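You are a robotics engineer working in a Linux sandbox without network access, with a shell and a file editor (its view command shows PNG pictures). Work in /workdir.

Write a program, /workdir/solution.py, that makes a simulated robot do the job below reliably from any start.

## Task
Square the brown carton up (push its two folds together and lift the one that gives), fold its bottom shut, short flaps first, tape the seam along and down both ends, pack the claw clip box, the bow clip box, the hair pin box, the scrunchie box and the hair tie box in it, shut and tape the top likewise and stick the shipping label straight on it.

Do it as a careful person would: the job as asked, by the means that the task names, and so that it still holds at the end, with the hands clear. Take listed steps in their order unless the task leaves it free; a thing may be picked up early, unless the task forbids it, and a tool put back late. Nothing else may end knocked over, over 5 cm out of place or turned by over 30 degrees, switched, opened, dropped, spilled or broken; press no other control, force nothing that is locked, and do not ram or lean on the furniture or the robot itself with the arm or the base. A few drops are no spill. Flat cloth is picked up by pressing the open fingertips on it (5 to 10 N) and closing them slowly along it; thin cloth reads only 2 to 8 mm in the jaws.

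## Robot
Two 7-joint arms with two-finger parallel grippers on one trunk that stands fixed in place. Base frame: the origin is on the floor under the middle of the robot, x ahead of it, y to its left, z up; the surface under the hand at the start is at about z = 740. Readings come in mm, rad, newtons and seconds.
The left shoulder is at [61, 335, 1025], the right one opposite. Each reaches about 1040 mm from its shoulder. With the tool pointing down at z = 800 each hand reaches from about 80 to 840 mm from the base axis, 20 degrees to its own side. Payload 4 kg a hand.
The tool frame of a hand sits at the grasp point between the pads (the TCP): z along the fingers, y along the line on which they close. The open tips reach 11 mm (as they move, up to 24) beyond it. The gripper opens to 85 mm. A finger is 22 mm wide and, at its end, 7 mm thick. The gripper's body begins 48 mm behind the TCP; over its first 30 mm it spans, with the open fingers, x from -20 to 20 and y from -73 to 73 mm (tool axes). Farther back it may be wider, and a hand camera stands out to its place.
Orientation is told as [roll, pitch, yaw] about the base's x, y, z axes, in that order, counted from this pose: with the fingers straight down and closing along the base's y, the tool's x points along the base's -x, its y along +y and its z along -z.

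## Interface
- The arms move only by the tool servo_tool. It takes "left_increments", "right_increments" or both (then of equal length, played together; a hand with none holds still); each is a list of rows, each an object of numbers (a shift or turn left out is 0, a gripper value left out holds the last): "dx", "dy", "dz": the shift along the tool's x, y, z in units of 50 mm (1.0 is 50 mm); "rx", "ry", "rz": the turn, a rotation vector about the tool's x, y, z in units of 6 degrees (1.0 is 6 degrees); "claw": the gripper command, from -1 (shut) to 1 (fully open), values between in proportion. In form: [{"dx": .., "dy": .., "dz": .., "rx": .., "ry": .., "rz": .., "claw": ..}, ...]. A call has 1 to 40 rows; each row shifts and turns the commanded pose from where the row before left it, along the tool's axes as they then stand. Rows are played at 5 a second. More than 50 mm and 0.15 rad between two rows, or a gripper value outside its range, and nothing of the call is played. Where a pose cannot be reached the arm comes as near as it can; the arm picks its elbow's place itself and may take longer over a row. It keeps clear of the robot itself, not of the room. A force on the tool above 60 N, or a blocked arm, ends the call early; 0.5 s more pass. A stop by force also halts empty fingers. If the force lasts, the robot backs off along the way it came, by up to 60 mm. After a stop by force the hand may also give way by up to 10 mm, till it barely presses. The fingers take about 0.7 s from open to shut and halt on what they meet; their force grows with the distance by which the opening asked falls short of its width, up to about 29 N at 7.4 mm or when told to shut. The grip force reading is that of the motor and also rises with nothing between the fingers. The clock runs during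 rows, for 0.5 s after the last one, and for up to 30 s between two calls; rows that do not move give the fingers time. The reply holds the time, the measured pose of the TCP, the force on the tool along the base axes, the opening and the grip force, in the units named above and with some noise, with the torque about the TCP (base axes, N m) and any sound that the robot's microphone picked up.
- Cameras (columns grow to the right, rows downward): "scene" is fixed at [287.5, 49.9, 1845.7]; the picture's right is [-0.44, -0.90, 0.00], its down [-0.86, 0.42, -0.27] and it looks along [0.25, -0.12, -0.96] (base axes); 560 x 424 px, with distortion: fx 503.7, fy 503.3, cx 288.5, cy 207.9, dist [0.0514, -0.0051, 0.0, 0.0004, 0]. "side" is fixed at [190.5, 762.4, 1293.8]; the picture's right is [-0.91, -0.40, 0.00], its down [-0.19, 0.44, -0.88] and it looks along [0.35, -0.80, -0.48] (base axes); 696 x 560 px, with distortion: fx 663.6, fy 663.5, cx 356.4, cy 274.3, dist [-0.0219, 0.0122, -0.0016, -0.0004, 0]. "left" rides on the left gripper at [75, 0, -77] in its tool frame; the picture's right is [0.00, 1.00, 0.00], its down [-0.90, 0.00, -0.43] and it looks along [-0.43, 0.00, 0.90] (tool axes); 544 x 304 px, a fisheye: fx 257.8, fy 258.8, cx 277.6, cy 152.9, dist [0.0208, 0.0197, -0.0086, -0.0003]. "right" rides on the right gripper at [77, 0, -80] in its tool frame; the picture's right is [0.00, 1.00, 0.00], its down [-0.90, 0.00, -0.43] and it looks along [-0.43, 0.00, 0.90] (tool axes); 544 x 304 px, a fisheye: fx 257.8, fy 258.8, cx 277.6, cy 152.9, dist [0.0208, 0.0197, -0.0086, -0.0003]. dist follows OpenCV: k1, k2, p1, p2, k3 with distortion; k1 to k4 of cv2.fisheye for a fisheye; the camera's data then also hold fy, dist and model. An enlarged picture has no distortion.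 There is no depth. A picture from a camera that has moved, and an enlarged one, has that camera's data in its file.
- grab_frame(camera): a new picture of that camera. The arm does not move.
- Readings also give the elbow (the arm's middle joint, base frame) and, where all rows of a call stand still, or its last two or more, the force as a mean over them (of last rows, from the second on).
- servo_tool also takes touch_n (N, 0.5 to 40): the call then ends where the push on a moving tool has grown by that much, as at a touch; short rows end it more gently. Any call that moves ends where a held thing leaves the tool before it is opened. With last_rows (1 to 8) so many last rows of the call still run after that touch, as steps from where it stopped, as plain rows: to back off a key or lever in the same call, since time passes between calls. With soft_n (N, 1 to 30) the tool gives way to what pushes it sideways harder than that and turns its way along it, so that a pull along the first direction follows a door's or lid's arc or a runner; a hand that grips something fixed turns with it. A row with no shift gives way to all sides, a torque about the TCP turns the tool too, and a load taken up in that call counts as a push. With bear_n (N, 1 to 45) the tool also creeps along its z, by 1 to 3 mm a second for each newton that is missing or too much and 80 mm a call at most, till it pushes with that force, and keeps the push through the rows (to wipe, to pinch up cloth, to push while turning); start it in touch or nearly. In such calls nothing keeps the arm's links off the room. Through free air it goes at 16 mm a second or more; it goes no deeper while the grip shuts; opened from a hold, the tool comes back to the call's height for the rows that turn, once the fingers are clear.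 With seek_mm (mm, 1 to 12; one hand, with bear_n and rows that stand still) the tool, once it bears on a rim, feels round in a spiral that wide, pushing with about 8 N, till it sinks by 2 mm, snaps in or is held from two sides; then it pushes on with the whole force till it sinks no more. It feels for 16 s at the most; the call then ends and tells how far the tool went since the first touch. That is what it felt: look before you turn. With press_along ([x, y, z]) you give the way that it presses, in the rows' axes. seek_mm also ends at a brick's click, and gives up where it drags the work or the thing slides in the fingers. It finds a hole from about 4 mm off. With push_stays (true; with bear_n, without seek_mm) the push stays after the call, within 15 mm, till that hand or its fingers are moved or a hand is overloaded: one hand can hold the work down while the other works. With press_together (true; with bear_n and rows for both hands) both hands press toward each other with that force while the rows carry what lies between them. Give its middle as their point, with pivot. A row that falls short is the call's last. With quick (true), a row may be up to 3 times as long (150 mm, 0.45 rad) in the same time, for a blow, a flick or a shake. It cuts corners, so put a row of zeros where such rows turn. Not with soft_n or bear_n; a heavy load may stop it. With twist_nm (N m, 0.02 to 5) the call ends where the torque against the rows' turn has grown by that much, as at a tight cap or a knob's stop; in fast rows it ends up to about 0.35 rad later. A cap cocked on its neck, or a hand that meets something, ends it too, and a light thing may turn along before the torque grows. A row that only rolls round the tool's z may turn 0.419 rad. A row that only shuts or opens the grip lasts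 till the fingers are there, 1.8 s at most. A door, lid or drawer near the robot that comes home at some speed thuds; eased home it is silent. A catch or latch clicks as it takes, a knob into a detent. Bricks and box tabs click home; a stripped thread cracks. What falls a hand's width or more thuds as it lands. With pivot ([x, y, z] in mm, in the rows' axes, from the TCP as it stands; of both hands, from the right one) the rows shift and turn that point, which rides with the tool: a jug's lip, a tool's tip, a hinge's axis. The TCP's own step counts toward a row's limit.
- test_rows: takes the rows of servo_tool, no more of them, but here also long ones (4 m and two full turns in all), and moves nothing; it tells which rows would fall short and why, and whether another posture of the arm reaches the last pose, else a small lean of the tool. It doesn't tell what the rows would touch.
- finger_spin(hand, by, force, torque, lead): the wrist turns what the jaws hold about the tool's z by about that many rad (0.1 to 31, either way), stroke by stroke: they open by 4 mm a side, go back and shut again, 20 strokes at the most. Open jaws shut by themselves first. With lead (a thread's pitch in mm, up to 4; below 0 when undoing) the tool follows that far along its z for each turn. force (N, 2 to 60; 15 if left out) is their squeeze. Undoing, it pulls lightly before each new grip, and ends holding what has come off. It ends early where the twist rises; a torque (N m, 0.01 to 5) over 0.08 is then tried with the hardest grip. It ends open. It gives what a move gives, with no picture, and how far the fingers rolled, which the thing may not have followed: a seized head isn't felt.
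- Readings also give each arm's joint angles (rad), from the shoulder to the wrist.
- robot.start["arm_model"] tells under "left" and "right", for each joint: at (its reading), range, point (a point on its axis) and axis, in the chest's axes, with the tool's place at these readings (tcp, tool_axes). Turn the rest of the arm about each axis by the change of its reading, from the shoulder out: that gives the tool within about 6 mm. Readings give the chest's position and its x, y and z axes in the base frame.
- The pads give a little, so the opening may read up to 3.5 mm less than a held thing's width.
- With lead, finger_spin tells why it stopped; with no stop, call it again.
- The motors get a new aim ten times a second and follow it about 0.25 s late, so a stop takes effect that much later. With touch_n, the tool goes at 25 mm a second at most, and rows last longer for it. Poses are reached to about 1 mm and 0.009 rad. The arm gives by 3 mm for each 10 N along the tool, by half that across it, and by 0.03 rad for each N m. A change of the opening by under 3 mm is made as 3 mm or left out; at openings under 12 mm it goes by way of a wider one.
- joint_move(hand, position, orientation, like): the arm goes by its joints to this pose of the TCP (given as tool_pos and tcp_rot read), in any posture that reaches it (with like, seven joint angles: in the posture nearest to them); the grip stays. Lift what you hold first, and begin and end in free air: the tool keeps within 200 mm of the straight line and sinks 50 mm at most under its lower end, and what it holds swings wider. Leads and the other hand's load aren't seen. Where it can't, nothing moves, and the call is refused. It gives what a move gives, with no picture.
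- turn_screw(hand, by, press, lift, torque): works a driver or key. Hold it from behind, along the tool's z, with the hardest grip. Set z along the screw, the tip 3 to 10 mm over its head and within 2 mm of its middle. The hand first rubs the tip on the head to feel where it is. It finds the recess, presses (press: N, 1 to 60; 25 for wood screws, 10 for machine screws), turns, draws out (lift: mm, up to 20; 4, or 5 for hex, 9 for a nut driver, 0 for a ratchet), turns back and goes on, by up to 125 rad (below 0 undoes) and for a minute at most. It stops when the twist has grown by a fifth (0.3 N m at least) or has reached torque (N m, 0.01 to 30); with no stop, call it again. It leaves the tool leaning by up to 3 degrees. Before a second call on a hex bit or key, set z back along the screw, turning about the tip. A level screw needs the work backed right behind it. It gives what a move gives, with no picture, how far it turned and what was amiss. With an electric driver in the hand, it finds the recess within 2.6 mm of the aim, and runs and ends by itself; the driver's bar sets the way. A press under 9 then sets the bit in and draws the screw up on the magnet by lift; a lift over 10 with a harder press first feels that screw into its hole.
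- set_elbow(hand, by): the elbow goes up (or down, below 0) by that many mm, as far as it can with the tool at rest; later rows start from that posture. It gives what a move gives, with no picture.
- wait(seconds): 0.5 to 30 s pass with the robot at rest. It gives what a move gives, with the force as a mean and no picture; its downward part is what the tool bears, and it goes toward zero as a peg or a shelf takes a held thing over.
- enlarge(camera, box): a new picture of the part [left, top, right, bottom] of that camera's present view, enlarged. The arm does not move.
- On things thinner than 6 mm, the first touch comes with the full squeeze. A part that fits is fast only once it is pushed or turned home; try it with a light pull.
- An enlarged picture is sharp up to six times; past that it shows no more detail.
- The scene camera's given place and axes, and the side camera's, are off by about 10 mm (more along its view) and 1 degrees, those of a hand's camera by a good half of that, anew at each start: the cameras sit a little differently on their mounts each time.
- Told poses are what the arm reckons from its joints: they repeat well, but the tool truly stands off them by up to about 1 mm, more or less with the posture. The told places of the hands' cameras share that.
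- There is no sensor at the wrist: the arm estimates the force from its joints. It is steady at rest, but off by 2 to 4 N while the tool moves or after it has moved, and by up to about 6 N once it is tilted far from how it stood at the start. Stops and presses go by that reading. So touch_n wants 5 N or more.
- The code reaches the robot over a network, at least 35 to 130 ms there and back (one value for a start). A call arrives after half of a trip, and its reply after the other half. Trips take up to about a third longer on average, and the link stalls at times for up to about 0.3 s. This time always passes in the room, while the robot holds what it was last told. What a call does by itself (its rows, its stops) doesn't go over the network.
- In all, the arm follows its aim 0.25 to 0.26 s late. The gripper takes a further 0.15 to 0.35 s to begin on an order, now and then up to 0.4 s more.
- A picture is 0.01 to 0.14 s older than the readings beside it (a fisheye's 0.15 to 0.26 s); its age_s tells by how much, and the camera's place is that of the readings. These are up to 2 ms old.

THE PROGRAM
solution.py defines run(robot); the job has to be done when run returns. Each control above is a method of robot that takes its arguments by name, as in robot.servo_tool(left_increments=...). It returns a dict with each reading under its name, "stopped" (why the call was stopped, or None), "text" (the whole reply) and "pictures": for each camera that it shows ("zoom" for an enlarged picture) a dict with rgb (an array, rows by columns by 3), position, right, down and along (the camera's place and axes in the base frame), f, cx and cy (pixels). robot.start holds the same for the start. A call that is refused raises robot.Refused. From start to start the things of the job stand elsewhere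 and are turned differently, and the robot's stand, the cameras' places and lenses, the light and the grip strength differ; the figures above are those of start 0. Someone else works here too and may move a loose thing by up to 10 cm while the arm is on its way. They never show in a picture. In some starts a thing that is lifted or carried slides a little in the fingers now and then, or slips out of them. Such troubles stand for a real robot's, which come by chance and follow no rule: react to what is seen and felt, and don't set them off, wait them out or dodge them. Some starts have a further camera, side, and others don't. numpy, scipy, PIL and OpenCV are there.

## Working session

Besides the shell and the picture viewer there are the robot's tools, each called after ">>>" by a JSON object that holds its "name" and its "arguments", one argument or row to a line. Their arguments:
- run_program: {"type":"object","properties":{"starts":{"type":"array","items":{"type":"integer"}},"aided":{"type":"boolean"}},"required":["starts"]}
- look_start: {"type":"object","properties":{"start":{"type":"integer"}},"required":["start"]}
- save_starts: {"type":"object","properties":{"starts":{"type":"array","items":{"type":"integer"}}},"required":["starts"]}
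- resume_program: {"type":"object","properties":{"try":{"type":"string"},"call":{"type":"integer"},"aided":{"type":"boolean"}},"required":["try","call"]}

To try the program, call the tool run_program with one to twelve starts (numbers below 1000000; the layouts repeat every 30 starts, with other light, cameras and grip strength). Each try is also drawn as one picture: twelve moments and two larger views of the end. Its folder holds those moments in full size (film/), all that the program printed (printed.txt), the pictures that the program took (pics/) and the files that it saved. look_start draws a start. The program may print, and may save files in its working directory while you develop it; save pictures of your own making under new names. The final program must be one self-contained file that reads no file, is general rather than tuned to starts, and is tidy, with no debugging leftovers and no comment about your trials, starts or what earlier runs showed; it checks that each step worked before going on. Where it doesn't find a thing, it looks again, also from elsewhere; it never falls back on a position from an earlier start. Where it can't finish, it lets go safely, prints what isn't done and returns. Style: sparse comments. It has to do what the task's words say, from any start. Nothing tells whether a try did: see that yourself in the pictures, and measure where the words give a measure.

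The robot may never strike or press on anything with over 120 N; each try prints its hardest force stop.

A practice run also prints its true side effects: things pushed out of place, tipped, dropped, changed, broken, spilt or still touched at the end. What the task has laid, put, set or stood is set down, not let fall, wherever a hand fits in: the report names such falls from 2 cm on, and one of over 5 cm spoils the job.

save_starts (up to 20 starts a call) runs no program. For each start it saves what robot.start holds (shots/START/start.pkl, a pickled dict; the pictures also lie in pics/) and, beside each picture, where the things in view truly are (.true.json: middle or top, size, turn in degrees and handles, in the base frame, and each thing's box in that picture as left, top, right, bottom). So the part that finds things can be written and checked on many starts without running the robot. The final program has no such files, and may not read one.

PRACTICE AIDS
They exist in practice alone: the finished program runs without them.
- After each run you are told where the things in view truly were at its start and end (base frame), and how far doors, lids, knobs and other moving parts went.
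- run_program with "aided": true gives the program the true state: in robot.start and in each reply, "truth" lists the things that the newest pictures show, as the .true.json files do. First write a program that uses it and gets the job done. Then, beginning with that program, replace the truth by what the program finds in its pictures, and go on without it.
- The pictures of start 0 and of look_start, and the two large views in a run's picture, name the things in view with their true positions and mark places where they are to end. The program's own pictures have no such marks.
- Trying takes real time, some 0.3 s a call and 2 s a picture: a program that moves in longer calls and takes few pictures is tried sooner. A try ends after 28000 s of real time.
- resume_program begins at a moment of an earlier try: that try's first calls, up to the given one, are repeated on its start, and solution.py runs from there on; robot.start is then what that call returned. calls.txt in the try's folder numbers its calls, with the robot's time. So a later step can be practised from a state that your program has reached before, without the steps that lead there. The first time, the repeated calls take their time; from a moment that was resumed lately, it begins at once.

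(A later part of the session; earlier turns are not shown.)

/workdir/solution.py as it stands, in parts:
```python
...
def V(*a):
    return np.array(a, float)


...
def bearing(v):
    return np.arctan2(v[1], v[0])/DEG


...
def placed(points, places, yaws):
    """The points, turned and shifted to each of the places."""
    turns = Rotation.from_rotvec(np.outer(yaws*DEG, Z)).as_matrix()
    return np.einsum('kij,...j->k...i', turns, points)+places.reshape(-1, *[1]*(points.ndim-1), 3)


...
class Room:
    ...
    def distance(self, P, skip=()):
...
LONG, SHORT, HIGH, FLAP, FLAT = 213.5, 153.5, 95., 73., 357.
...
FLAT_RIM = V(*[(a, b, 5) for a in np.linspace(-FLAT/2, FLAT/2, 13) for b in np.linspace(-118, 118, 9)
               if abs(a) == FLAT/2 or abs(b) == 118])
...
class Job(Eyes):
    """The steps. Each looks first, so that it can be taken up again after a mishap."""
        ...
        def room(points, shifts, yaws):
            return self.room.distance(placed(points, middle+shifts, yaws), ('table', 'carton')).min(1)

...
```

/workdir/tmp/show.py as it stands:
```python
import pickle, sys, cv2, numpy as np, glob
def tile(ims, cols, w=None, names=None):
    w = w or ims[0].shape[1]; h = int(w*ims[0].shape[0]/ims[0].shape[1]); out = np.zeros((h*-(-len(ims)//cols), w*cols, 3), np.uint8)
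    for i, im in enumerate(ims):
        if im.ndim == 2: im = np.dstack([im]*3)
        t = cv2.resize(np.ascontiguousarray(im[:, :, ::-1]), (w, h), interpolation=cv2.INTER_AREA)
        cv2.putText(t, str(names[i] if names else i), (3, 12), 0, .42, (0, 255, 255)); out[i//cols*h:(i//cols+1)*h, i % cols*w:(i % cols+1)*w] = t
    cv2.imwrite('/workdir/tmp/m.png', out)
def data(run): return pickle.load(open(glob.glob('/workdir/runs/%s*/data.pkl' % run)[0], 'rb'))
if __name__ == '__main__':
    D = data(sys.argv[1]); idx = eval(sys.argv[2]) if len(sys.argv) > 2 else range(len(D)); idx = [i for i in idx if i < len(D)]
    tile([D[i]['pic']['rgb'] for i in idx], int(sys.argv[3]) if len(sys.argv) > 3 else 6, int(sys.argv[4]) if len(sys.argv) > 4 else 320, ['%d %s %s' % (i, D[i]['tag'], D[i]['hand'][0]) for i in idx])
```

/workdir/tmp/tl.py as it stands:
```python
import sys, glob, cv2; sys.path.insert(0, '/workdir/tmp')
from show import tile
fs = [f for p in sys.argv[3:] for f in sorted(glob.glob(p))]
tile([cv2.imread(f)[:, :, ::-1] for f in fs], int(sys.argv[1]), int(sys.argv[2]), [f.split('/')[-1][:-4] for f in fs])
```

View /workdir/tmp/m.png

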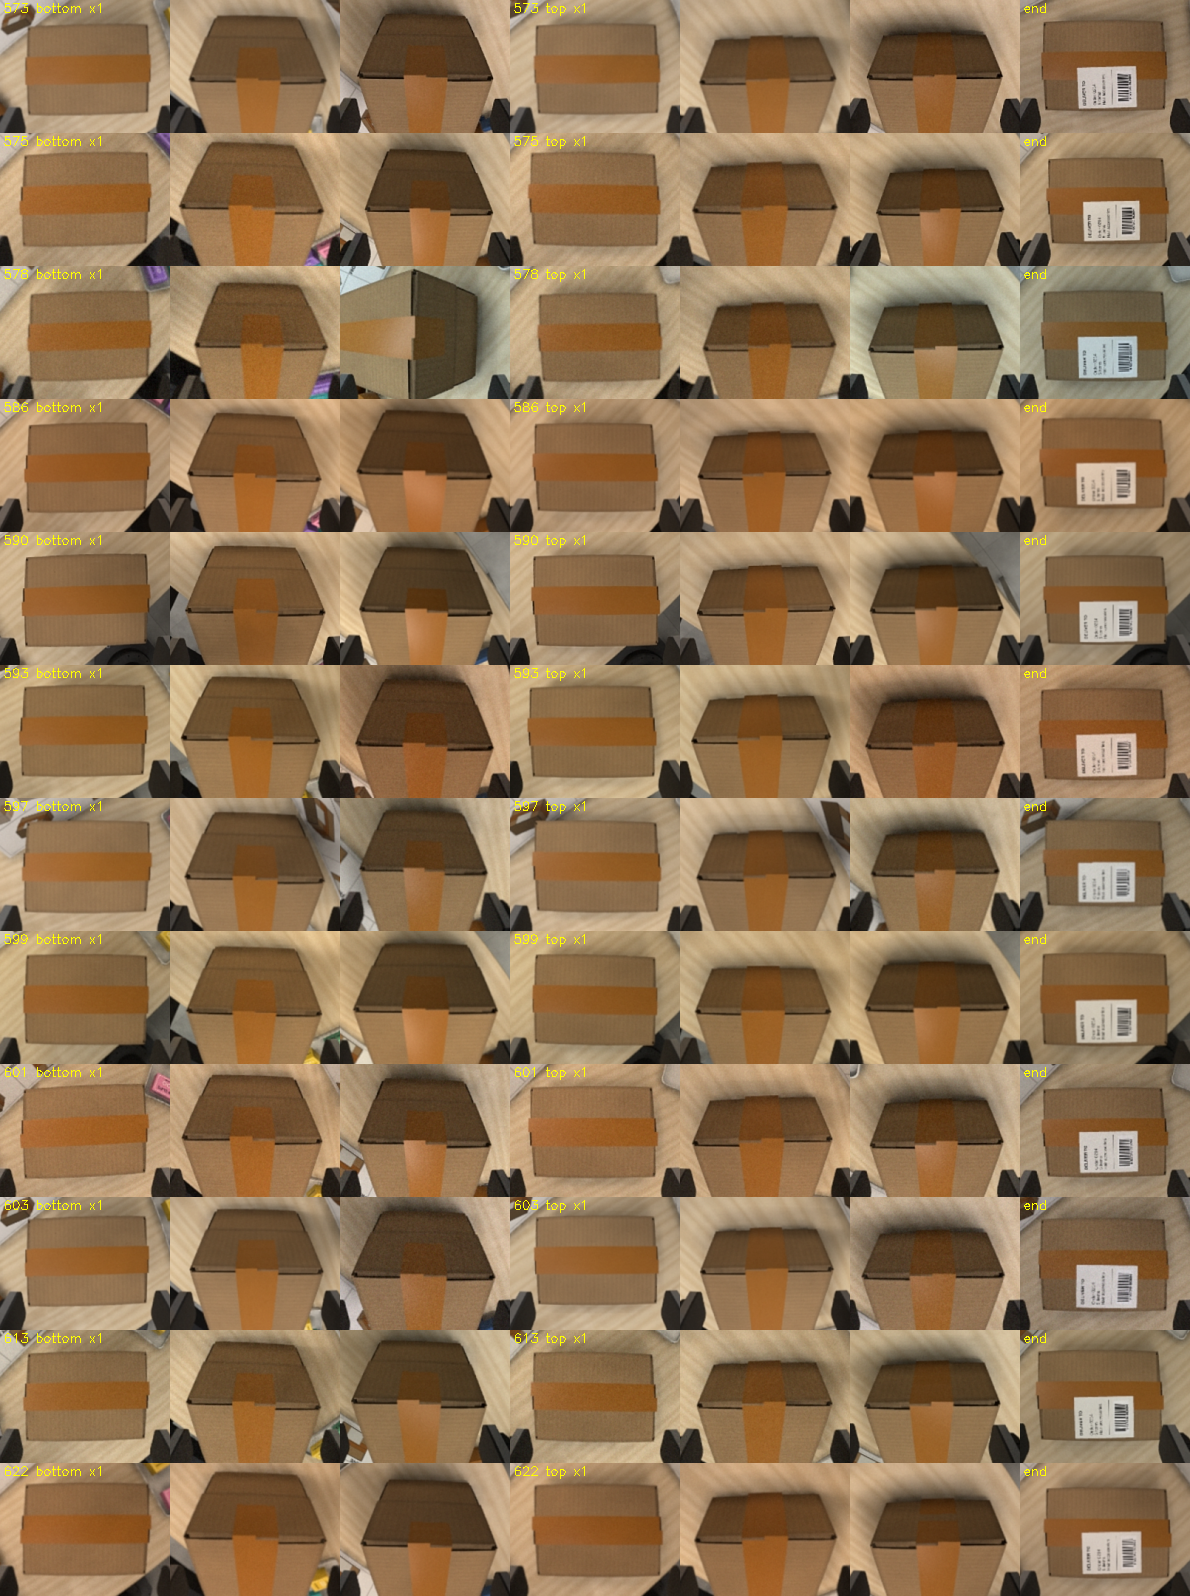

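```bash
cd /workdir && grep -n "open(\|imwrite\|pickle\|truth\|np.save\|sleep" solution.py; grep -n "#" solution.py | head -60; grep -n "print(" solution.py; ls src; grep -n "def make_room" -A95 solution.py
```

```text
30:# Vectors and poses
134:# Moving the arms
327:            # A stop takes the push out of both arms.
526:# The things' sizes, and the hands' ways for each piece of work
533:# Two stacks in the middle, clear of the short flaps' swing: how far aside, at what height, and whether held by its length.
710:# Places of the roller: along the seam, above the top, and the gun's tilt.
768:# Pictures
770:# Hue and its tolerance, least and most strength of colour, all told from the grey that goes with the table's wood.
945:# The things' shapes, and finding them
1026:# How the gun can come to lie: its turn about the handle, the rise of its nose, and the handle's height.
1162:    # The first look round
1221:    # The carton
1259:    # The gun
1288:    # The boxes and the label
1387:    # Squaring up
1478:        # A fingertip that stays caught on top of the fold must not bear down on the rising wall.
1533:    # Turning
1606:    # Flaps
1669:    # Taping
1813:    # Packing
1876:            # Opening under pressure draws aside what a finger has come down on.
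1904:    # Labelling
1963:            # Its glue may have kept it on the finger.
1356:                print(f'{step.__name__}: {trouble}')
1981:            print('The label sits askew.')
2006:            print('Not done:', ', '.join(step[0] for step in steps))
arms7.py
base0.py
calib0.py
calib_sift.py
cam.py
core.py
core_old.py
dev.py
dev2.py
explain.py
eyes.py
geo.py
job.py
kin0.py
layouts.py
mv0.py
mv1.py
see.py
see_sim.py
see_truth.py
shapes.py
vision.py
1389:    def make_room(self):
1390-        """Slides the flat carton until it lies across the robot's front and the hands fit at its folds and flaps."""
1391-        fingers = V(*[(side*(FLAT/2+a), b, z) for side in (1, -1) for a, z in ((5, 30), (23, 5), (30, 30), (38, 55))
1392-                      for b in (-z/2-9, 0, z/2+9)])
1393-        balls = [balls_at(at_folds(-FLAT/2*X, X, (side, 0), 0, -7), Arm.HAND)[0] for side in (1, -1)]
1394-        wrist = V((-73, -325, 440), (-33, -325, 440))
1395-        steps, nearest = np.arange(-96, 97, 6), max(self.room.edge+110, 360)
1396-        moves = V(*[(x, y, yaw) for x in steps for y in steps for yaw in range(-102, -77, 4)])
1397-
1398-        def room(points, shifts, yaws):
1399-            return self.room.distance(placed(points, middle+shifts, yaws), ('table', 'carton')).min(1)
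1400-
1401-        def room_at_folds(shifts, yaws):
1402-            hands = [self.room.distance(placed(B[:, :3], middle+shifts, yaws), ('table', 'carton'))-B[:, 3] for B in balls]
1403-            better_hand = np.max([free.min(1) for free in hands], 0)
1404-            return np.min([room(fingers, shifts, yaws), room(wrist, shifts, yaws)-55, better_hand], 0)
1405-
1406-        for need in (3, 1, -1, -4, -7):
1407-            middle, u = self.place, self.axis
1408-            yaw = bearing(u)
1409-            if abs(yaw+90) < 15 and room_at_folds(0*Z[None], V(yaw))[0] > need and middle[0] > nearest:
1410-                return middle-FLAT/2*u, u
1411-            shifts, yaws = moves*(1, 1, 0), moves[:, 2]
1412-            margin = np.minimum.reduce([room_at_folds(shifts, yaws)-8, room(FLAT_RIM, shifts, yaws)-3,
1413-                                        room(FLAT_RIM, shifts/2, (yaws+yaw)/2)+5, middle[0]+shifts[:, 0]-nearest-15])
1414-            far_right = np.maximum(0, -120-middle[1]-shifts[:, 1])
1415-            best = np.argmax(20*np.minimum(margin, 0)+np.minimum(margin, 20)-.2*norm(shifts)-np.abs(yaws+90)-far_right)
1416-            self.slide_carton(middle+shifts[best], yaws[best])
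1417-            self.see_carton()
1418-        raise Failed('no room beside the folds')
1419-
1420-    def slide_carton(self, place, yaw):
1421-        """Its way curves round whatever its corners would sweep."""
1422-        k, steps = np.linspace(0, 1, 13), range(-40, 41, 5)
1423-        yaws, straight = yaw+(1-k)*wrap(bearing(self.axis)-yaw), np.linspace(self.place, place, 13)
1424-
1425-        def cost(way):
1426-            room = self.room.distance(placed(FLAT_RIM, way, yaws), ('table', 'carton')).min(1)
1427-            return np.exp(-np.r_[room, way[:, 0]-self.room.edge-110]/6).sum()+.01*norm(way-straight).sum()
1428-
1429-        places = min((straight+np.outer(np.sin(np.pi*k), (x, y, 0)) for x in steps for y in steps), key=cost)
1430-        routes = [first_good([sliding(places, yaws, reach, side) for side in (1, -1)], lambda route: self.ease(h, route))
1431-                  for h, reach in zip(HANDS, (-150, 130))]
1432-        pairs = list(zip(*routes))
1433-        self.stage_both(pairs, 0)
1434-        self.confirm_carton(*HANDS)
1435-        self.both(pairs[1])
1436-        self.place, self.axis = place, heading(yaw)
1437-        self.both(*pairs[2:-1], step=4)
1438-        self.both(pairs[-1], step=25)
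1439-
1440-    def push_folds(self):
1441-        fold, u = self.make_room()
1442-
1443-        def opening(stance, slide):
1444-            angles = [*range(28, 50, 2), *range(50, 93, 3), *range(88, 46, -4)]
1445-            slid = np.maximum.accumulate(np.interp(angles, (42, 80), (0, slide)))
1446-            path = [at_folds(fold+s*u, u, stance, a, np.interp(a, (26, 50), (14, 2))) for a, s in zip(angles, slid)]
1447-            away = [shift(path[-1][0], 5*Z-12*u), shift(path[-1][1], 40*u-8*Z)]
1448-            return path+[away, lifted(away, 110)]
1449-
1450-        def route(i, stance):
1451-            return [pair[i] for pair in [at_folds(fold, u, stance, 0, -7, z) for z in (130, 0)]+opening(stance, slide)]
1452-
1453-        def both_at(*how):
1454-            return [at_folds(fold, u, stance, *how)[i] for i, stance in enumerate(stances)]
1455-
1456-        def span():
1457-            return norm(np.subtract(*[p+R[:, 2]*tip_reach(0) for p, R in map(self.pose, HANDS)]))
1458-
1459-        slide = first_good(range(0, 111, 10), lambda s: self.hand_room([p[0] for p in opening((1, 0), s)[15:-2]]), 3)
1460-        stances = [first_good(STANCES, lambda s: self.ease(h, route(i, s)), 15) for i, h in enumerate(HANDS)]
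1461-        pairs = list(zip(route(0, stances[0]), route(1, stances[1])))
1462-        self.stage_both(pairs, 0)
1463-        self.confirm_carton(*HANDS)
1464-        self.both(both_at(0, -7, 18))
1465-        if self.both(both_at(0, -7, 1.5), step=4, touch_n=12):
1466-            raise Failed('a finger met something beside the fold')
1467-        for height, press in ((-1.2, 26), (0, 30), (-2, 31)):
1468-            self.both(both_at(0, -7, height), both_at(0, 9, height), both_at(6, 9, height), both_at(6, press, height), step=3)
1469-            flat = span()
1470-            self.both(*[both_at(a, np.interp(a, (14, 26), (press, 14)), height) for a in range(7, 27)])
1471-            if span() < flat-4:
1472-                break
1473-            self.both(both_at(10, 9, height), both_at(0, 5, height), step=5)
1474-        else:
1475-            raise Failed('the folds do not give')
1476-        self.place, self.shear = fold+(slide+165)*u, 38
1477-        self.both(*pairs[2:19])
1478-        # A fingertip that stays caught on top of the fold must not bear down on the rising wall.
1479-        caught = np.clip(self.lag('right')[2], 0, 9)*Z
1480-        self.both(*[(left, shift(right, caught)) for left, right in pairs[19:-2]])
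1481-        self.both(pairs[-2], step=8)
1482-        self.both(pairs[-1])
1483-
1484-    def set_creases(self):
```

```bash
cd /workdir && ls -d runs/115*; cat runs/115*597*/printed.txt | head -40; cat runs/115*622*/printed.txt | head; grep -l "beside the fold" runs/1[01]*/printed.txt; grep -n "beside the fold" -B50 -A60 solution.py
```

```text
runs/115_start573
runs/115_start575
runs/115_start578
runs/115_start586
runs/115_start590
runs/115_start593
runs/115_start597
runs/115_start599
runs/115_start601
runs/115_start603
runs/115_start613
runs/115_start622
square_up: a finger met something beside the fold
square_up: a finger met something beside the fold
square_up: a finger met something beside the fold
square_up: a finger met something beside the fold
square_up: a finger met something beside the fold
square_up: a finger met something beside the fold
square_up: a finger met something beside the fold
square_up: a finger met something beside the fold
square_up: a finger met something beside the fold
runs/100_start442/printed.txt
runs/101_start451/printed.txt
runs/109_start502/printed.txt
runs/111_start502/printed.txt
runs/115_start597/printed.txt
runs/115_start622/printed.txt
1368-            with suppress(Failed):
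1369-                self.withdraw_gun() if h == 'left' and self.gun_taken else self.withdraw(h)
1370-            self.free_elbow()
1371-        if self.gun_taken:
1372-            self.park('right')
1373-            self.put_gun_back()
1374-        with suppress(Failed):
1375-            self.park('right', 85)
1376-        self.park('left', None if self.pinch else 85)
1377-        self.park('right', 85)
1378-
1379-    def withdraw(self, h):
1380-        p, R = self.aim[h] = self.pose(h)
1381-        if p[2] < 950:
1382-            if h == 'right' or not self.pinch:
1383-                self.grip(h, min(85, self.gap(h)+12))
1384-            self.go(h, (p-40*R[:, 2]+10*Z, R), step=10)
1385-            self.nudge(h, Z*max(0, 980-self.aim[h][0][2]), step=25)
1386-
1387-    # Squaring up
1388-
1389-    def make_room(self):
1390-        """Slides the flat carton until it lies across the robot's front and the hands fit at its folds and flaps."""
1391-        fingers = V(*[(side*(FLAT/2+a), b, z) for side in (1, -1) for a, z in ((5, 30), (23, 5), (30, 30), (38, 55))
1392-                      for b in (-z/2-9, 0, z/2+9)])
1393-        balls = [balls_at(at_folds(-FLAT/2*X, X, (side, 0), 0, -7), Arm.HAND)[0] for side in (1, -1)]
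1394-        wrist = V((-73, -325, 440), (-33, -325, 440))
1395-        steps, nearest = np.arange(-96, 97, 6), max(self.room.edge+110, 360)
1396-        moves = V(*[(x, y, yaw) for x in steps for y in steps for yaw in range(-102, -77, 4)])
1397-
1398-        def room(points, shifts, yaws):
1399-            return self.room.distance(placed(points, middle+shifts, yaws), ('table', 'carton')).min(1)
1400-
1401-        def room_at_folds(shifts, yaws):
1402-            hands = [self.room.distance(placed(B[:, :3], middle+shifts, yaws), ('table', 'carton'))-B[:, 3] for B in balls]
1403-            better_hand = np.max([free.min(1) for free in hands], 0)
1404-            return np.min([room(fingers, shifts, yaws), room(wrist, shifts, yaws)-55, better_hand], 0)
1405-
1406-        for need in (3, 1, -1, -4, -7):
1407-            middle, u = self.place, self.axis
1408-            yaw = bearing(u)
1409-            if abs(yaw+90) < 15 and room_at_folds(0*Z[None], V(yaw))[0] > need and middle[0] > nearest:
1410-                return middle-FLAT/2*u, u
1411-            shifts, yaws = moves*(1, 1, 0), moves[:, 2]
1412-            margin = np.minimum.reduce([room_at_folds(shifts, yaws)-8, room(FLAT_RIM, shifts, yaws)-3,
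1413-                                        room(FLAT_RIM, shifts/2, (yaws+yaw)/2)+5, middle[0]+shifts[:, 0]-nearest-15])
1414-            far_right = np.maximum(0, -120-middle[1]-shifts[:, 1])
1415-            best = np.argmax(20*np.minimum(margin, 0)+np.minimum(margin, 20)-.2*norm(shifts)-np.abs(yaws+90)-far_right)
1416-            self.slide_carton(middle+shifts[best], yaws[best])
1417-            self.see_carton()
1418:        raise Failed('no room beside the folds')
1419-
1420-    def slide_carton(self, place, yaw):
1421-        """Its way curves round whatever its corners would sweep."""
1422-        k, steps = np.linspace(0, 1, 13), range(-40, 41, 5)
1423-        yaws, straight = yaw+(1-k)*wrap(bearing(self.axis)-yaw), np.linspace(self.place, place, 13)
1424-
1425-        def cost(way):
1426-            room = self.room.distance(placed(FLAT_RIM, way, yaws), ('table', 'carton')).min(1)
1427-            return np.exp(-np.r_[room, way[:, 0]-self.room.edge-110]/6).sum()+.01*norm(way-straight).sum()
1428-
1429-        places = min((straight+np.outer(np.sin(np.pi*k), (x, y, 0)) for x in steps for y in steps), key=cost)
1430-        routes = [first_good([sliding(places, yaws, reach, side) for side in (1, -1)], lambda route: self.ease(h, route))
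1431-                  for h, reach in zip(HANDS, (-150, 130))]
1432-        pairs = list(zip(*routes))
1433-        self.stage_both(pairs, 0)
1434-        self.confirm_carton(*HANDS)
1435-        self.both(pairs[1])
1436-        self.place, self.axis = place, heading(yaw)
1437-        self.both(*pairs[2:-1], step=4)
1438-        self.both(pairs[-1], step=25)
1439-
1440-    def push_folds(self):
1441-        fold, u = self.make_room()
1442-
1443-        def opening(stance, slide):
1444-            angles = [*range(28, 50, 2), *range(50, 93, 3), *range(88, 46, -4)]
1445-            slid = np.maximum.accumulate(np.interp(angles, (42, 80), (0, slide)))
1446-            path = [at_folds(fold+s*u, u, stance, a, np.interp(a, (26, 50), (14, 2))) for a, s in zip(angles, slid)]
1447-            away = [shift(path[-1][0], 5*Z-12*u), shift(path[-1][1], 40*u-8*Z)]
1448-            return path+[away, lifted(away, 110)]
1449-
1450-        def route(i, stance):
1451-            return [pair[i] for pair in [at_folds(fold, u, stance, 0, -7, z) for z in (130, 0)]+opening(stance, slide)]
1452-
1453-        def both_at(*how):
1454-            return [at_folds(fold, u, stance, *how)[i] for i, stance in enumerate(stances)]
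1455-
1456-        def span():
1457-            return norm(np.subtract(*[p+R[:, 2]*tip_reach(0) for p, R in map(self.pose, HANDS)]))
1458-
1459-        slide = first_good(range(0, 111, 10), lambda s: self.hand_room([p[0] for p in opening((1, 0), s)[15:-2]]), 3)
1460-        stances = [first_good(STANCES, lambda s: self.ease(h, route(i, s)), 15) for i, h in enumerate(HANDS)]
1461-        pairs = list(zip(route(0, stances[0]), route(1, stances[1])))
1462-        self.stage_both(pairs, 0)
1463-        self.confirm_carton(*HANDS)
1464-        self.both(both_at(0, -7, 18))
1465-        if self.both(both_at(0, -7, 1.5), step=4, touch_n=12):
1466:            raise Failed('a finger met something beside the fold')
1467-        for height, press in ((-1.2, 26), (0, 30), (-2, 31)):
1468-            self.both(both_at(0, -7, height), both_at(0, 9, height), both_at(6, 9, height), both_at(6, press, height), step=3)
1469-            flat = span()
1470-            self.both(*[both_at(a, np.interp(a, (14, 26), (press, 14)), height) for a in range(7, 27)])
1471-            if span() < flat-4:
1472-                break
1473-            self.both(both_at(10, 9, height), both_at(0, 5, height), step=5)
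1474-        else:
1475-            raise Failed('the folds do not give')
1476-        self.place, self.shear = fold+(slide+165)*u, 38
1477-        self.both(*pairs[2:19])
1478-        # A fingertip that stays caught on top of the fold must not bear down on the rising wall.
1479-        caught = np.clip(self.lag('right')[2], 0, 9)*Z
1480-        self.both(*[(left, shift(right, caught)) for left, right in pairs[19:-2]])
1481-        self.both(pairs[-2], step=8)
1482-        self.both(pairs[-1])
1483-
1484-    def set_creases(self):
1485-        """Bends the walls past square and holds them there, since card springs back."""
1486-        u, v, angle = self.axis, across(self.axis), self.shear
1487-        fold = self.place-(105+75*np.cos(angle*DEG))*u
1488-
1489-        def pressing(aside):
1490-            R, far = lean(turn(Z, aside) @ v, Z, 52), 139+abs(aside)
1491-            return [touching(fold+105*u-out*v+z*Z, Z, R, 60) for out, z in ((far, 130), (far, 9), (108, 9), (108, -1.5))]
1492-
1493-        def pushing(stance):
1494-            path = [at_right_wall(fold, u, a, stance) for a in (*np.arange(np.clip(26, angle-14, angle-2), 130, 4), 131)]
1495-            return [shift(path[0], 15*u+120*Z), shift(path[0], 15*u)]+path
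1496-
1497-        stance = first_good(STANCES, lambda s: self.ease('right', pushing(s)), 15)
1498-        push = pushing(stance)
1499-        self.park('right')
1500-        with self.kept_free(np.concatenate(balls_at(push, Arm.WRIST))):
1501-            hold = first_good(map(pressing, (0, 7, -7)), lambda route: self.ease('left', route, alone=False), 0)
1502-            self.stage('left', hold, 60)
1503-        self.go('left', hold[1], step=25)
1504-        self.go('left', *hold[2:], step=4)
1505-        self.stage('right', push, 0)
1506-        angle = min(angle, self.confirm_carton('right', within=max(14, angle/3))[3])
1507-        if angle < 17:
1508-            raise Failed('the carton has sunk flat again')
1509-        push = pushing(stance)
1510-        self.go('right', push[1], step=25)
1511-        self.place, self.shear = fold+108*u, 88
1512-        self.go('right', *push[2:])
1513-        self.wait(20)
1514-        self.go('right', *[at_right_wall(fold, u, a, stance) for a in range(128, 60, -5)])
1515-        self.nudge('right', 20*u, step=8)
1516-        self.nudge('right', 130*Z)
1517-        self.note_carton()
1518-        self.park('right')
1519-        self.go('left', hold[2], hold[1], step=6)
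1520-        self.go('left', hold[0])
1521-
1522-    def square_up(self):
1523-        for _ in range(6):
1524-            self.see_carton()
1525-            if self.shear > 84:
1526-                return
```

```bash
cd /workdir && cat sim.py | head -150; sed -n 1345,1368p solution.py; sed -n 1522,1532p solution.py; grep -n "def at_folds" -A22 solution.py; grep -n "^STANCES" -A2 solution.py
```

```text
"""Kinematic dry run of the job on the 30 layouts: python3 sim.py [layouts]"""
import sys, os; os.environ['OMP_NUM_THREADS'] = '1'
from off import *
import numpy as np, io, contextlib, traceback
A = pickle.load(open('/workdir/tmp/layouts.pkl', 'rb'))
def go(k):
    S = None
    if isinstance(k, str):
        import glob
        r, n = k.split(':'); d = glob.glob(f'/workdir/runs/{r}*')[0]; S = pickle.loads(pickle.load(open(d+'/states.pkl', 'rb'))[int(n)][1]); k = int(d.split('start')[1]) % 30
    open('/tmp/job%d.py' % k, 'w').write(open('src/job.py').read().replace('span() < flat-4', 'True'))
    G = load('src/core.py', 'src/geo.py', 'src/vision.py', 'src/shapes.py', 'src/see.py', 'src/see_sim.py', '/tmp/job%d.py' % k, 'src/explain.py'); globals().update(G)
    G.update(TRUTH=A[k], LAYOUT=A[k]['edges'], REAL=False, SAG=int(os.environ.get('SAG', 0)))
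    OUT = []; log = []; where = ['']
    class Sim(Fake):
        def __init__(s):
            super().__init__(k); s.arm = {h: Arm(s.start, h) for h in HANDS}; s.q = {h: V(*s.start[h+'_joint angles']) for h in HANDS}
            b = Bot(s); s.cmd = dict(b.aim); s.gaps = dict(left=85, right=85); s.n = 0; s.jumps = 0
        def reply(s, text=''):
            s.n += 1; r = dict(text=text+'\nheard: rip snap', stopped=None, pictures=dict(left=0, right=0))
            for h in HANDS:
                p, R = s.cmd[h]; r.update({h+'_tool_pos': p, h+'_tcp_rot': Rotation.from_matrix(R @ DOWN.T).as_euler('xyz'), h+'_joint angles': s.q[h], h+'_finger_gap': s.gaps[h], h+'_wrist_force': Z*0})
            return r
        def servo_tool(s, **a):
            for h in HANDS:
                for row in a.get(h+'_increments', ()):
                    p, R = s.cmd[h]; d = V(row['dx'], row['dy'], row['dz'])*50; w = V(row['rx'], row['ry'], row['rz'])*6*DEG
                    assert norm(d) < 50 and norm(w) < .15
                    s.cmd[h] = p+R @ d, R @ Rotation.from_rotvec(w).as_matrix(); Q, miss = s.arm[h].solve(s.q[h][None], s.cmd[h], 3); s.q[h] = Q[0]
                    if 'claw' in row: s.gaps[h] = (row['claw']+1)*42.5+3 if row['claw'] > -1 else 22
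                    if miss[0] > .006:
                        if not any(l[0] == 'MISS' and l[1] == where[0].split('/')[-1] for l in log): log.append(('MISS', where[0].split('/')[-1], h[0], '%.3f' % miss[0], [f.line[:50] for f in traceback.extract_stack() if f.name == 'run_tape'], [f.lineno for f in traceback.extract_stack() if f.name == 'run_tape'], s.q[h].round(1), (s.cmd[h][0]-J.place).round()))
                        continue
                    B, r = s.arm[h].balls(Q); m = min((J.room.distance(B[0, :5])-r[:5]).min(), (J.room.distance(B[0, 5:7], ('carton',))-r[5:7]).min())
                    o = HANDS[h == 'left']; B2, r2 = s.arm[o].balls(s.q[o][None]); dd = norm(B[0][:, None]-B2[0])-r[:, None]-r2; dd[7:, 7:] += 25
                    if dd.min() < -12 and 'park270' not in where[0].split('/')[-1]:
                        old = [l for l in log if l[0] == 'ARMS' and l[1] == where[0].split('/')[-1]]
                        if not old or old[0][2] > dd.min():
                            for l in old: log.remove(l)
                            log.append(('ARMS', where[0].split('/')[-1], int(dd.min()), h[0], *np.unravel_index(dd.argmin(), dd.shape), [f.name for f in traceback.extract_stack()][-7:-4], s.cmd['left'][0].astype(int), s.cmd['right'][0].astype(int)))
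                    if m < -3 and not any(l[0] == 'HIT' and l[1] == where[0].split('/')[-1] for l in log): log.append(('HIT', where[0].split('/')[-1], h[0], int(m)))
            return s.reply()
        def joint_move(s, hand, position, orientation, like):
            if len(J.arm[hand].load) and like[5]*s.q[hand][5] < 0: log.append(('FLIP', where[0].split('/')[-1], '%.1f' % s.q[hand][5], '%.1f' % like[5]))
            s.q[hand] = V(*like); s.cmd[hand] = V(*position), Rotation.from_euler('xyz', orientation).as_matrix() @ DOWN; s.jumps += 1; return s.reply()
        def set_elbow(s, hand, by):
            arm = s.arm[hand]; q = s.q[hand][None]
            for _ in range(25):
                c = [arm.solve(q+d*V(0, 0, .05, 0, 0, 0, 0), s.cmd[hand], 3) for d in (1, -1)]
                c = [x[0] for x in c if x[1][0] < 1e-3]+[q]; q = max(c, key=lambda Q: arm.balls(Q)[0][0, 1, 2])
            s.q[hand] = q[0]; return s.reply()
        def wait(s, seconds): return s.reply()
        def grab_frame(s, camera): return s.reply()
    st = Bot.stage
    def stage(self, h, *a, **kw):
        where[0] = '/'.join(f.name for f in traceback.extract_stack()[:-1] if f.name not in ('attempt', 'work', 'go', '<module>', 'worker', 'mapstar', 'stage', 'stage_both', '<listcomp>') and f.filename == '<string>')+str(self.roll)
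        why = lambda: explain(self, h, a[0], a[2] if len(a) > 2 else ('carton',), kw.get('alone', len(a) > 3 and a[3]))
        w = where[0]
        try: m = st(self, h, *a, **kw)
        except Failed:
            if sum(f.name == 'stage' for f in traceback.extract_stack()) > 1: raise
            log.append(('/'.join(w.split('/')[-2:]), h[0], 'X', why())); Q, m = self.postures(h, a[0], ('carton',), True)
            self.jump(h, Q[m.argmax()]); return 0
        if m < int(os.environ.get('LIM', 8)): log.append((w.split('/')[-1], h[0], int(m), why()))
        return m
    Bot.stage = stage; Arm.bend = 0
    def attempt(self, step, *args, times=1): return step(*args)
    Job.attempt = attempt
    s = Sim(); J = Job(s); end = 'ok'
    steps = J.steps()[:int(os.environ.get('LAST', 99))]
    if S:
        J.__dict__.update(S['job']); J.room.__dict__.update(S['room']); steps = J.steps()[int(n):int(n)+int(os.environ.get('N', 1))]; J.random = np.random.default_rng(int(os.environ.get('SEED', 0)))
        for h in HANDS: J.arm[h].__dict__.update(S['arm'][h]); s.arm[h].__dict__.update(S['arm'][h]); s.q[h] = J.joints(h); s.cmd[h] = J.aim[h]
    if os.environ.get('HOOK'): G.update(J=J, S=s, OUT=OUT); exec(open(os.environ['HOOK']).read(), G); steps = steps if S else J.steps()
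    try: [step[1](*step[2:]) for step in steps]
    except Failed as e: end = 'FAIL %s' % e
    if OUT: return "%d %s %s %s" % (k, end, " ".join(OUT), " ".join(":".join(map(str, l)) for l in log))
    return '%2d %s calls %d jumps %d spot %s %s' % (k, end, s.n, s.jumps, str(J.work_place()[0][:2])+' %.0f' % bearing(J.work_place()[1]), ' '.join(':'.join(map(str, l)) for l in log))
if __name__ == '__main__':
    from multiprocessing import Pool
    with Pool(2) as p:
        for r in p.imap(go, [a if ':' in a else int(a) for a in sys.argv[1:]] or range(30)): print(r, flush=True)
        self.spot = self.seam = self.gun_home = self.gun_rest = self.way_back = self.pinch = self.laid_with = None
        self.gun_taken = self.tape_laid = False

    def attempt(self, step, *args):
        for again in range(9):
            try:
                if again:
                    self.let_go()
                step(*args)
                return True
            except Exception as trouble:
                print(f'{step.__name__}: {trouble}')
        return False

    def let_go(self):
        """Sets down what the hands hold and takes them clear."""
        self.carrying.clear()
        self.wait(1)
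        if not self.gun_taken or self.gap('left') < 10:
            self.note_empty_hand()
        if self.way_back:
            self.put_box_back()
        for h in HANDS*2:
            with suppress(Failed):
    def square_up(self):
        for _ in range(6):
            self.see_carton()
            if self.shear > 84:
                return
            if self.shear < 20:
                self.push_folds()
            else:
                self.set_creases()
        raise Failed('the carton does not stay square')

580:def at_folds(fold, u, stance, angle, press, height=0.):
581-    """Both hands on the flat carton's folds while the right one rises by angle.
582-
583-    They start leaning outward, so that the edges of their tips push between the two layers.
584-    """
585-    v, upright = across(u), beside_fold(u, *stance)
586-    fold = fold+Z*stance[1]*.17
587-    diagonal = (210+147*np.cos(angle*DEG))*u+147*np.sin(angle*DEG)*Z
588-    back = np.interp(angle, (60, 90), (15, 38))
589-    over = turn(v, np.interp(angle, (24, 50, 90), (15, -12, -21)))
590-    left, right = turn(v, -back) @ upright, over @ upright
591-    depth = np.interp(angle, (24, 50), (1.5-height, 12))
592-    return [at_tip(fold+(press-7)*u+(7*np.sin(back*DEG)+np.interp(angle, (24, 50), (height, 1.2)))*Z, left),
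593-            at_tip(fold+diagonal+5*Z+7*over @ u-press*unit(diagonal)+depth*right[:, 2], right)]
594-
595-
596-def at_right_wall(fold, u, angle, stance):
597-    c, s = np.cos(angle*DEG), np.sin(angle*DEG)
598-    return at_tip(fold+(216+max(147*c, 127*c))*u+(127*s+3)*Z, beside_fold(u, *stance))
599-
600-
601-def turning(start, end, h, tilt, slope, side):
602-    """One hand's poses that come to an end wall, carry the carton from start to end, and leave it.
567:STANCES = [(side, outward) for outward in (0, 10, 20) for side in (1, -1)]
568-
569-
```

```bash
cd /workdir && ls runs/115_start597; ls runs/115_start597/film; head -60 runs/115_start597/calls.txt | cut -c1-160; ls runs/115_start597/pics | grep png | head -50 | tr '\n' ' '; cat build.py
```

```text
calls.txt
film
film.png
pics
printed.txt
solution.py
00_0s.png
01_52s.png
02_116s.png
03_168s.png
04_265s.png
05_427s.png
06_655s.png
07_857s.png
08_1061s.png
09_1239s.png
10_1528s.png
11_1861s.png
1 4.1 s servo_tool
2 6.6 s servo_tool
3 7.5 s servo_tool
4 10.7 s joint_move
5 13.4 s joint_move
6 16.2 s joint_move
7 19.3 s joint_move
8 22.5 s joint_move
9 23.6 s servo_tool
10 24.7 s wait
11 24.8 s grab_frame
12 27.3 s servo_tool
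13 28.4 s wait
14 28.5 s grab_frame
15 29.4 s servo_tool
16 31.7 s servo_tool
17 32.9 s wait
18 33.0 s grab_frame
19 34.2 s servo_tool
20 35.1 s servo_tool
21 38.1 s joint_move
22 40.5 s joint_move
23 43.4 s joint_move
24 44.6 s servo_tool
25 45.7 s wait
26 45.8 s grab_frame
27 46.9 s servo_tool
28 48.2 s servo_tool
29 51.5 s servo_tool
30 52.6 s wait
31 52.8 s grab_frame
32 53.9 s servo_tool
33 56.1 s servo_tool
34 57.2 s wait
35 58.0 s servo_tool
36 59.2 s wait
37 59.3 s grab_frame
38 65.2 s servo_tool
39 66.3 s wait
40 67.1 s servo_tool
41 70.4 s servo_tool
42 71.5 s wait
43 71.6 s grab_frame
44 75.1 s servo_tool
45 76.2 s wait
46 76.3 s grab_frame
47 79.1 s servo_tool
48 80.2 s wait
49 80.3 s grab_frame
50 81.5 s servo_tool
51 83.4 s servo_tool
52 84.5 s wait
53 84.6 s grab_frame
54 85.8 s servo_tool
55 89.3 s servo_tool
56 90.9 s servo_tool
57 91.8 s servo_tool
58 92.9 s wait
59 93.0 s grab_frame
60 95.3 s servo_tool
000_left.png 000_right.png 000_scene.png 000_side.png 015_left.png 018_left.png 023_left.png 033_left.png 039_left.png 046_left.png 054_right.png 058_right.png 061_right.png 066_right.png 073_right.png 077_right.png 082_left.png 087_left.png 089_right.png 098_left.png 103_left.png 105_right.png 124_left.png 128_left.png 131_right.png 149_left.png 154_left.png 156_right.png 174_left.png 178_left.png 180_right.png 198_left.png 202_left.png 205_right.png 222_left.png 227_left.png 229_right.png 242_left.png 250_right.png 264_left.png 270_left.png 279_left.png 281_right.png 300_left.png 315_left.png 317_right.png 340_left.png 345_left.png 357_left.png 359_right.png """python3 build.py [truth|real|final] [KEY=VALUE ...] [resume=RUN:STEP]"""
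import sys, glob, pickle, re, py_compile
mode = sys.argv[1]
files = dict(real='core cam dev geo vision shapes see job dev2', final='core geo vision shapes see job')[mode].split()
s = ''.join(open(f'/workdir/src/{f}.py').read() for f in files)
for a in sys.argv[2:]:
    k, v = a.split('=', 1)
    if k == 'resume':
        r, n, *view = v.split(':'); d = glob.glob(f'/workdir/runs/{r}*')[0]; t, blob = pickle.load(open(d+'/states.pkl', 'rb'))[int(n)]
        if view:
            w = pickle.load(open(d+'/data.pkl', 'rb'))[int(view[0])]; S = pickle.loads(blob); S['job'].update(w['me']); S['truth'] = w['truth']; t, blob = w['t'], pickle.dumps(S)
        s += f'RESUME = {blob!r}\nFIRST = {n}\n'; print(d, 't', t)
        print(''.join([l for l in open(d+'/calls.txt') if any(abs(float(x)-t) < .11 for x in re.findall(r'\d+\.\d+', l)[:1])][-3:]))
    elif k == 'add': s += open(v).read()
    else: s += f'{k} = {v}\n'
open('/workdir/solution.py', 'w').write(s); py_compile.compile('/workdir/solution.py', doraise=True)
```

```bash
cd /workdir && d=runs/115_start597; python3 tmp/tl.py 3 440 $d/film/00_0s.png $d/film/02_116s.png $d/film/03_168s.png $d/pics/098_left.png $d/pics/103_left.png $d/pics/124_left.png $d/pics/154_left.png $d/pics/222_left.png $d/pics/227_left.png; grep -n "class Room" -A50 solution.py; grep -n "def beside_fold" -A10 solution.py; grep -n "def at_tip" -A6 solution.py; grep -n "def see_gun" -A32 solution.py
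```

```text
203:class Room:
204-    """What the arms must keep clear of: the table, the wall on its right, the shelf above it, and boxes around things."""
205-
206-    def __init__(self):
207-        self.boxes = {}
208-        self.put('pole', V(-35, 0, 0), 0, (80, 80, 1200))
209-        self.set_corner(NEAREST_EDGE, NEAREST_WALL)
210-
211-    def set_corner(self, edge, wall):
212-        self.edge, self.wall = edge, wall
213-        self.boxes['shelf'] = V(edge+830, 0, 1930), np.eye(3), V(300, 1500, 500)
214-
215-    def put(self, name, middle, yaw, size):
216-        self.boxes[name] = at_height(middle, TABLE), turn(Z, yaw), V(size[0]/2, size[1]/2, size[2])
217-
218-    def drop(self, thing):
219-        self.boxes = {name: box for name, box in self.boxes.items() if name.split()[0] != thing}
220-
221-    def distance(self, P, skip=()):
222-        d = P[..., 1]-self.wall
223-        if 'table' not in skip:
224-            d = np.minimum(d, P[..., 2]-TABLE)
225-        for name, (middle, R, half) in self.boxes.items():
226-            if name.split()[0] not in skip:
227-                o = np.abs((P-middle) @ R)-half
228-                d = np.minimum(d, norm(np.maximum(o, 0))+np.minimum(o.max(-1), 0))
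229-        return d
230-
231-
232-class Bot:
233-    """Moves the arms along poses, clear of the room and of each other."""
234-
235-    def __init__(self, robot):
236-        self.robot, self.last = robot, robot.start
237-        self.arm = {h: Arm(robot.start, h) for h in HANDS}
238-        self.room = Room()
239-        self.random = np.random.default_rng(0)
240-        self.aim = {h: self.pose(h) for h in HANDS}
241-        self.heard, self.carrying, self.reserved = '', set(), NO_LOAD
242-
243-    def call(self, name, **args):
244-        try:
245-            reply = getattr(self.robot, name)(**args)
246-        except self.robot.Refused as reason:
247-            raise Failed(str(reason))
248-        if 'left_tool_pos' in reply:
249-            self.last = reply
250-            for h in HANDS:
251-                self.arm[h].gap = self.gap(h)
252-        self.room.wall += 15*('right upper arm leant' in reply['text'])
253-        self.heard += ' '.join(row for row in reply['text'].split('\n') if row.startswith('heard'))
570:def beside_fold(u, side, outward):
571-    return turn(u, -outward) @ frame(-Z, side*across(u))
572-
573-
574-def sliding(places, yaws, reach, side):
575-    """One hand's poses that press on the flat carton and take it through these places and yaws."""
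576-    path = [at_tip(place+reach*heading(yaw), beside_fold(heading(yaw), side, 0)) for place, yaw in zip(places, yaws)]
577-    return [shift(path[0], 150*Z), shift(path[0], 20*Z), *lifted(path, 3), shift(path[-1], 150*Z)]
578-
579-
580-def at_folds(fold, u, stance, angle, press, height=0.):
106:def at_tip(tip, R, gap=0.):
107-    return tip-R[:, 2]*tip_reach(gap), R
108-
109-
110-def shift(pose, d):
111-    return pose[0]+d, pose[1]
112-
1270:    def see_gun(self):
1271-        def middle(pose):
1272-            return pose[0]+pose[1] @ V(-150, 30, 0)
1273-
1274-        self.note_gun(*self.find('tape gun', 'left', lambda views: best_fit(search_gun(views)),
1275-                                 at_height(middle(self.gun), GUN_AXIS), 300, [-Y, Y, X], middle=middle))
1276-        return self.gun
1277-
1278-    def see_grip(self):
1279-        view = self.view('left')
1280-        (p, R), gun = view.pose, held(view.pose, SAGGED)
1281-        (roller, axes), agree = fit_gun([view], gun, ('white', 'wood'), spread=IN_FINGERS, axes=gun[1], pivot=SAGGED[0])
1282-        if agree < GOOD:
1283-            raise Failed('the gun does not sit in the hand as it should')
1284-        place = (p-roller) @ axes
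1285-        self.in_hand = gun_grip(np.arcsin(axes[:, 0] @ R[:, 2])/DEG, -place[0], place[2])
1286-        self.note_grip()
1287-
1288-    # The boxes and the label
1289-
1290-    def floor_at(self, spot):
1291-        middle, yaw = self.tray
1292-        return TRAY_FLOOR if np.abs((spot-middle) @ turn(Z, yaw))[:2].max() < 100 else TABLE
1293-
1294-    def see_box(self, name):
1295-        pose = self.find(name, 'right', lambda views: best_fit(search_box(views, name, self.floor_at)),
1296-                         at_height(self.boxes[name], TABLE+25), 250, [X, Y, -Y, -X], good=.93)
1297-        self.boxes[name] = pose[0]
1298-        return pose
1299-
1300-    def confirm_box(self, name, box):
1301-        """A fallen box may rest on the tray's rim, which it takes two views to tell."""
1302-        views = [self.view('right'), self.views[0]]
```

View /workdir/tmp/m.png

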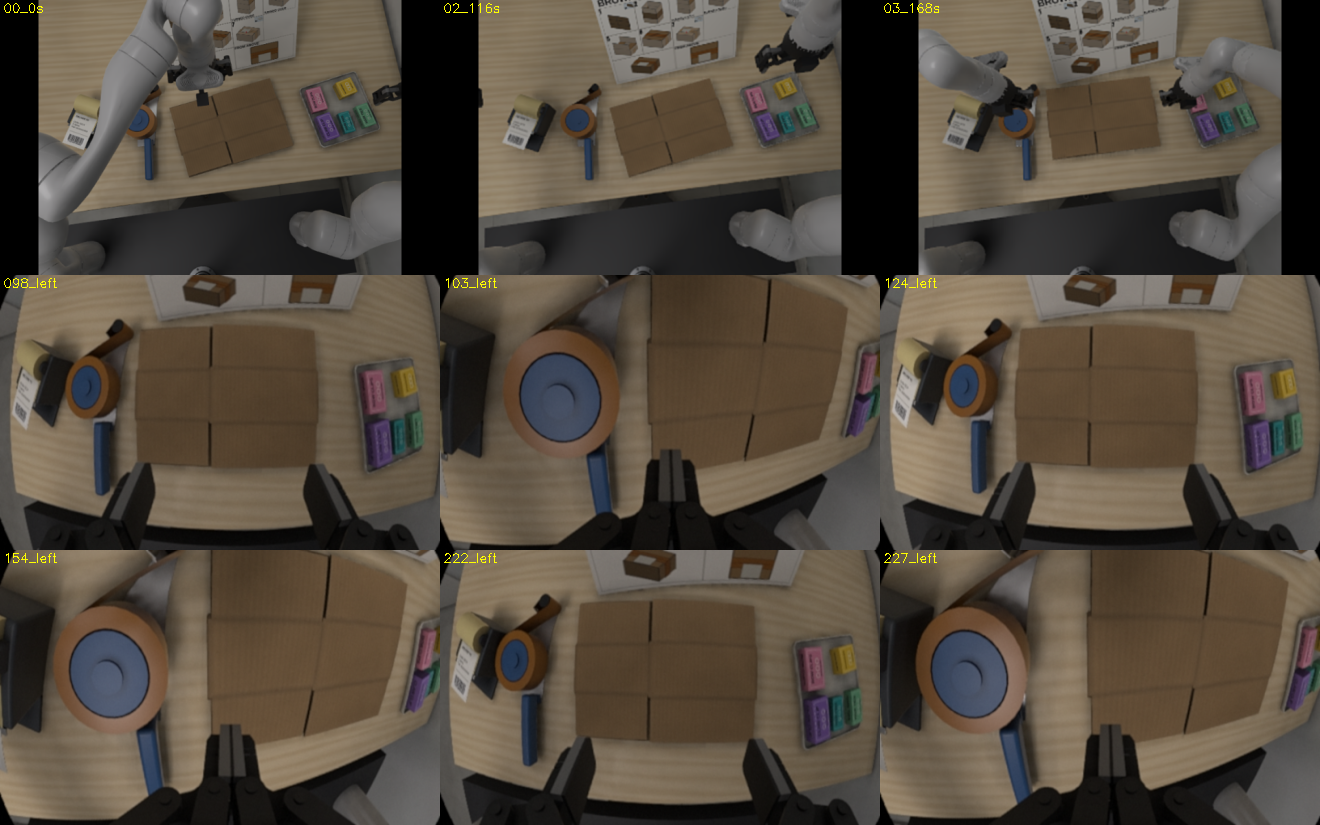

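```bash
cd /workdir && cat > tmp/hk.py <<'EOF'
_mr = Job.make_room
_sl = Job.slide_carton
def _slide(self, place, yaw):
    OUT.append('slide(%d,%d,%d)' % (*(place-self.place)[:2], yaw)); return _sl(self, place, yaw)
def _make(self):
    fold, u = _mr(self); m = fold+FLAT/2*u
    K = [self.room.distance(placed(V(*[(side*(FLAT/2+64), b, 44) for b in (-20, 0, 20)]), m[None], V(bearing(u))), ('table', 'carton')).min() for side in (-1, 1)]
    rim = self.room.distance(placed(FLAT_RIM, m[None], V(bearing(u))), ('table', 'carton')).min()
    OUT.append('at %d %d yaw %d  knuckle L %d R %d rim %d' % (*m[:2], bearing(u), *K, rim)); return fold, u
Job.make_room = _make; Job.slide_carton = _slide
EOF
grep -n "def steps" -A22 solution.py; grep -n "def note_gun" -A14 solution.py; grep -n "room.put" solution.py; grep -n "HAND =" -A3 solution.py; time HOOK=tmp/hk.py LAST=2 timeout 500 python3 sim.py | cut -c1-200
```

```text
114:def steps_between(a, b, step, angle):
115-    return max(1, int(np.ceil(max(norm(b[0]-a[0])/step, norm(rotvec(a[1].T @ b[1]))/DEG/angle)-1e-6)))
116-
117-
118-def line(a, b, n):
119-    w = rotvec(a[1].T @ b[1])
120-    return [(a[0]+(b[0]-a[0])*k/n, a[1] @ Rotation.from_rotvec(w*k/n).as_matrix()) for k in range(1, n+1)]
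121-
122-
123-def dense(start, ways, step=40., angle=8.):
124-    """Fills in rows between the given poses, equally many for each hand."""
125-    out = {h: [] for h in ways}
126-    for k in range(max(map(len, ways.values()))):
127-        ends = {h: (out[h][-1] if out[h] else start[h], w[min(k, len(w)-1)]) for h, w in ways.items()}
128-        n = max(steps_between(*e, step, angle) for e in ends.values())
129-        for h, e in ends.items():
130-            out[h] += line(*e, n)
131-    return out
132-
133-
134-# Moving the arms
135-
136-class Arm:
--
1983:    def steps(self):
1984-        return [('find the things', self.survey),
1985-                ('square the carton up', self.square_up),
1986-                ('turn it bottom up', self.turn_to, 90),
1987-                ('fold the short bottom flaps', self.fold_short_flaps),
1988-                ('fold the long bottom flaps', self.fold_long_flaps),
1989-                ('tape the bottom', self.tape_seam),
1990-                ('stand it upright', self.turn_to, 270),
1991-                ('spread the top flaps', self.spread_long_flaps),
1992-                *[('pack the '+name, self.pack, name, *place) for name, place in PACKING.items()],
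1993-                ('fold the short top flaps', self.fold_short_flaps),
1994-                ('fold the long top flaps', self.fold_long_flaps),
1995-                ('tape the top', self.tape_seam),
1996-                ('stick the label on', self.stick_label),
1997-                ('clear the hands', self.let_go)]
1998-
1999-    def work(self):
2000-        steps = self.steps()
2001-        while steps and self.attempt(*steps[0][1:]):
2002-            steps.pop(0)
2003-        if steps:
2004-            self.pinch = None
2005-            self.attempt(self.let_go)
1261:    def note_gun(self, roller, axes):
1262-        self.gun = roller, axes
1263-        for part, middle, half in (('handle', V(-222, 30, 0), V(75, 13, 17)), ('roll', V(-104, 57, 0), V(52, 52, 29)),
1264-                                   ('roller', V(-25, 10, 0), V(39, 24, 29))):
1265-            self.room.boxes['gun '+part] = roller+axes @ middle, axes, half
1266-
1267-    def note_grip(self):
1268-        self.arm['left'].load = gun_balls(self.in_hand)
1269-
1270-    def see_gun(self):
1271-        def middle(pose):
1272-            return pose[0]+pose[1] @ V(-150, 30, 0)
1273-
1274-        self.note_gun(*self.find('tape gun', 'left', lambda views: best_fit(search_gun(views)),
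1275-                                 at_height(middle(self.gun), GUN_AXIS), 300, [-Y, Y, X], middle=middle))
1181:        self.room.put('leaflet', carton+400*X, 0, (400, 900, 265))
1193:        self.room.put('things', V(560, 0, 0), 0, (700, 1500, 110))
1194:        self.room.put('leaflet', V(880, 0, 0), 0, (400, 900, 265))
1212:        self.room.put('tray', *self.tray, (218, 212, 38))
1227:        self.room.put('carton', middle, bearing(self.axis), (*(high-low)[:2], high[2]))
1313:        self.room.put('feeder', middle+60*axes[:, 0], bearing(axes[:, 0]), (110, 100, 106))
140:    HAND = V((-10, 0, -108, 47), (0, 42, -65, 30), (0, -42, -65, 30), (84, 0, -102, 21), (58, 0, -157, 35))
141-
142-    def __init__(self, start, hand):
143-        m = start['arm_model'][hand]multiprocessing.pool.RemoteTraceback: 
"""
Traceback (most recent call last):
  File "/workdir/sim.py", line 75, in go
    try: [step[1](*step[2:]) for step in steps]
          ~~~~~~~^^^^^^^^^^^
  File "<string>", line 1996, in stick_label
  File "<string>", line 1964, in lay_label
  File "<string>", line 1324, in see_pinch
AttributeError: 'NoView' object has no attribute 'clear'
"""

The above exception was the direct cause of the following exception:

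Traceback (most recent call last):
  File "/workdir/sim.py", line 82, in <module>
    for r in p.imap(go, [a if ':' in a else int(a) for a in sys.argv[1:]] or range(30)): print(r, flush=True)
             ~~~~~~^^^^^^^^^^^^^^^^^^^^^^^^^^^^^^^^^^^^^^^^^^^^^^^^^^^^^^^^^^^^^^^^^^^^
AttributeError: 'NoView' object has no attribute 'clear'

real	0m58.323s
user	1m53.872s
sys	0m0.573s
```

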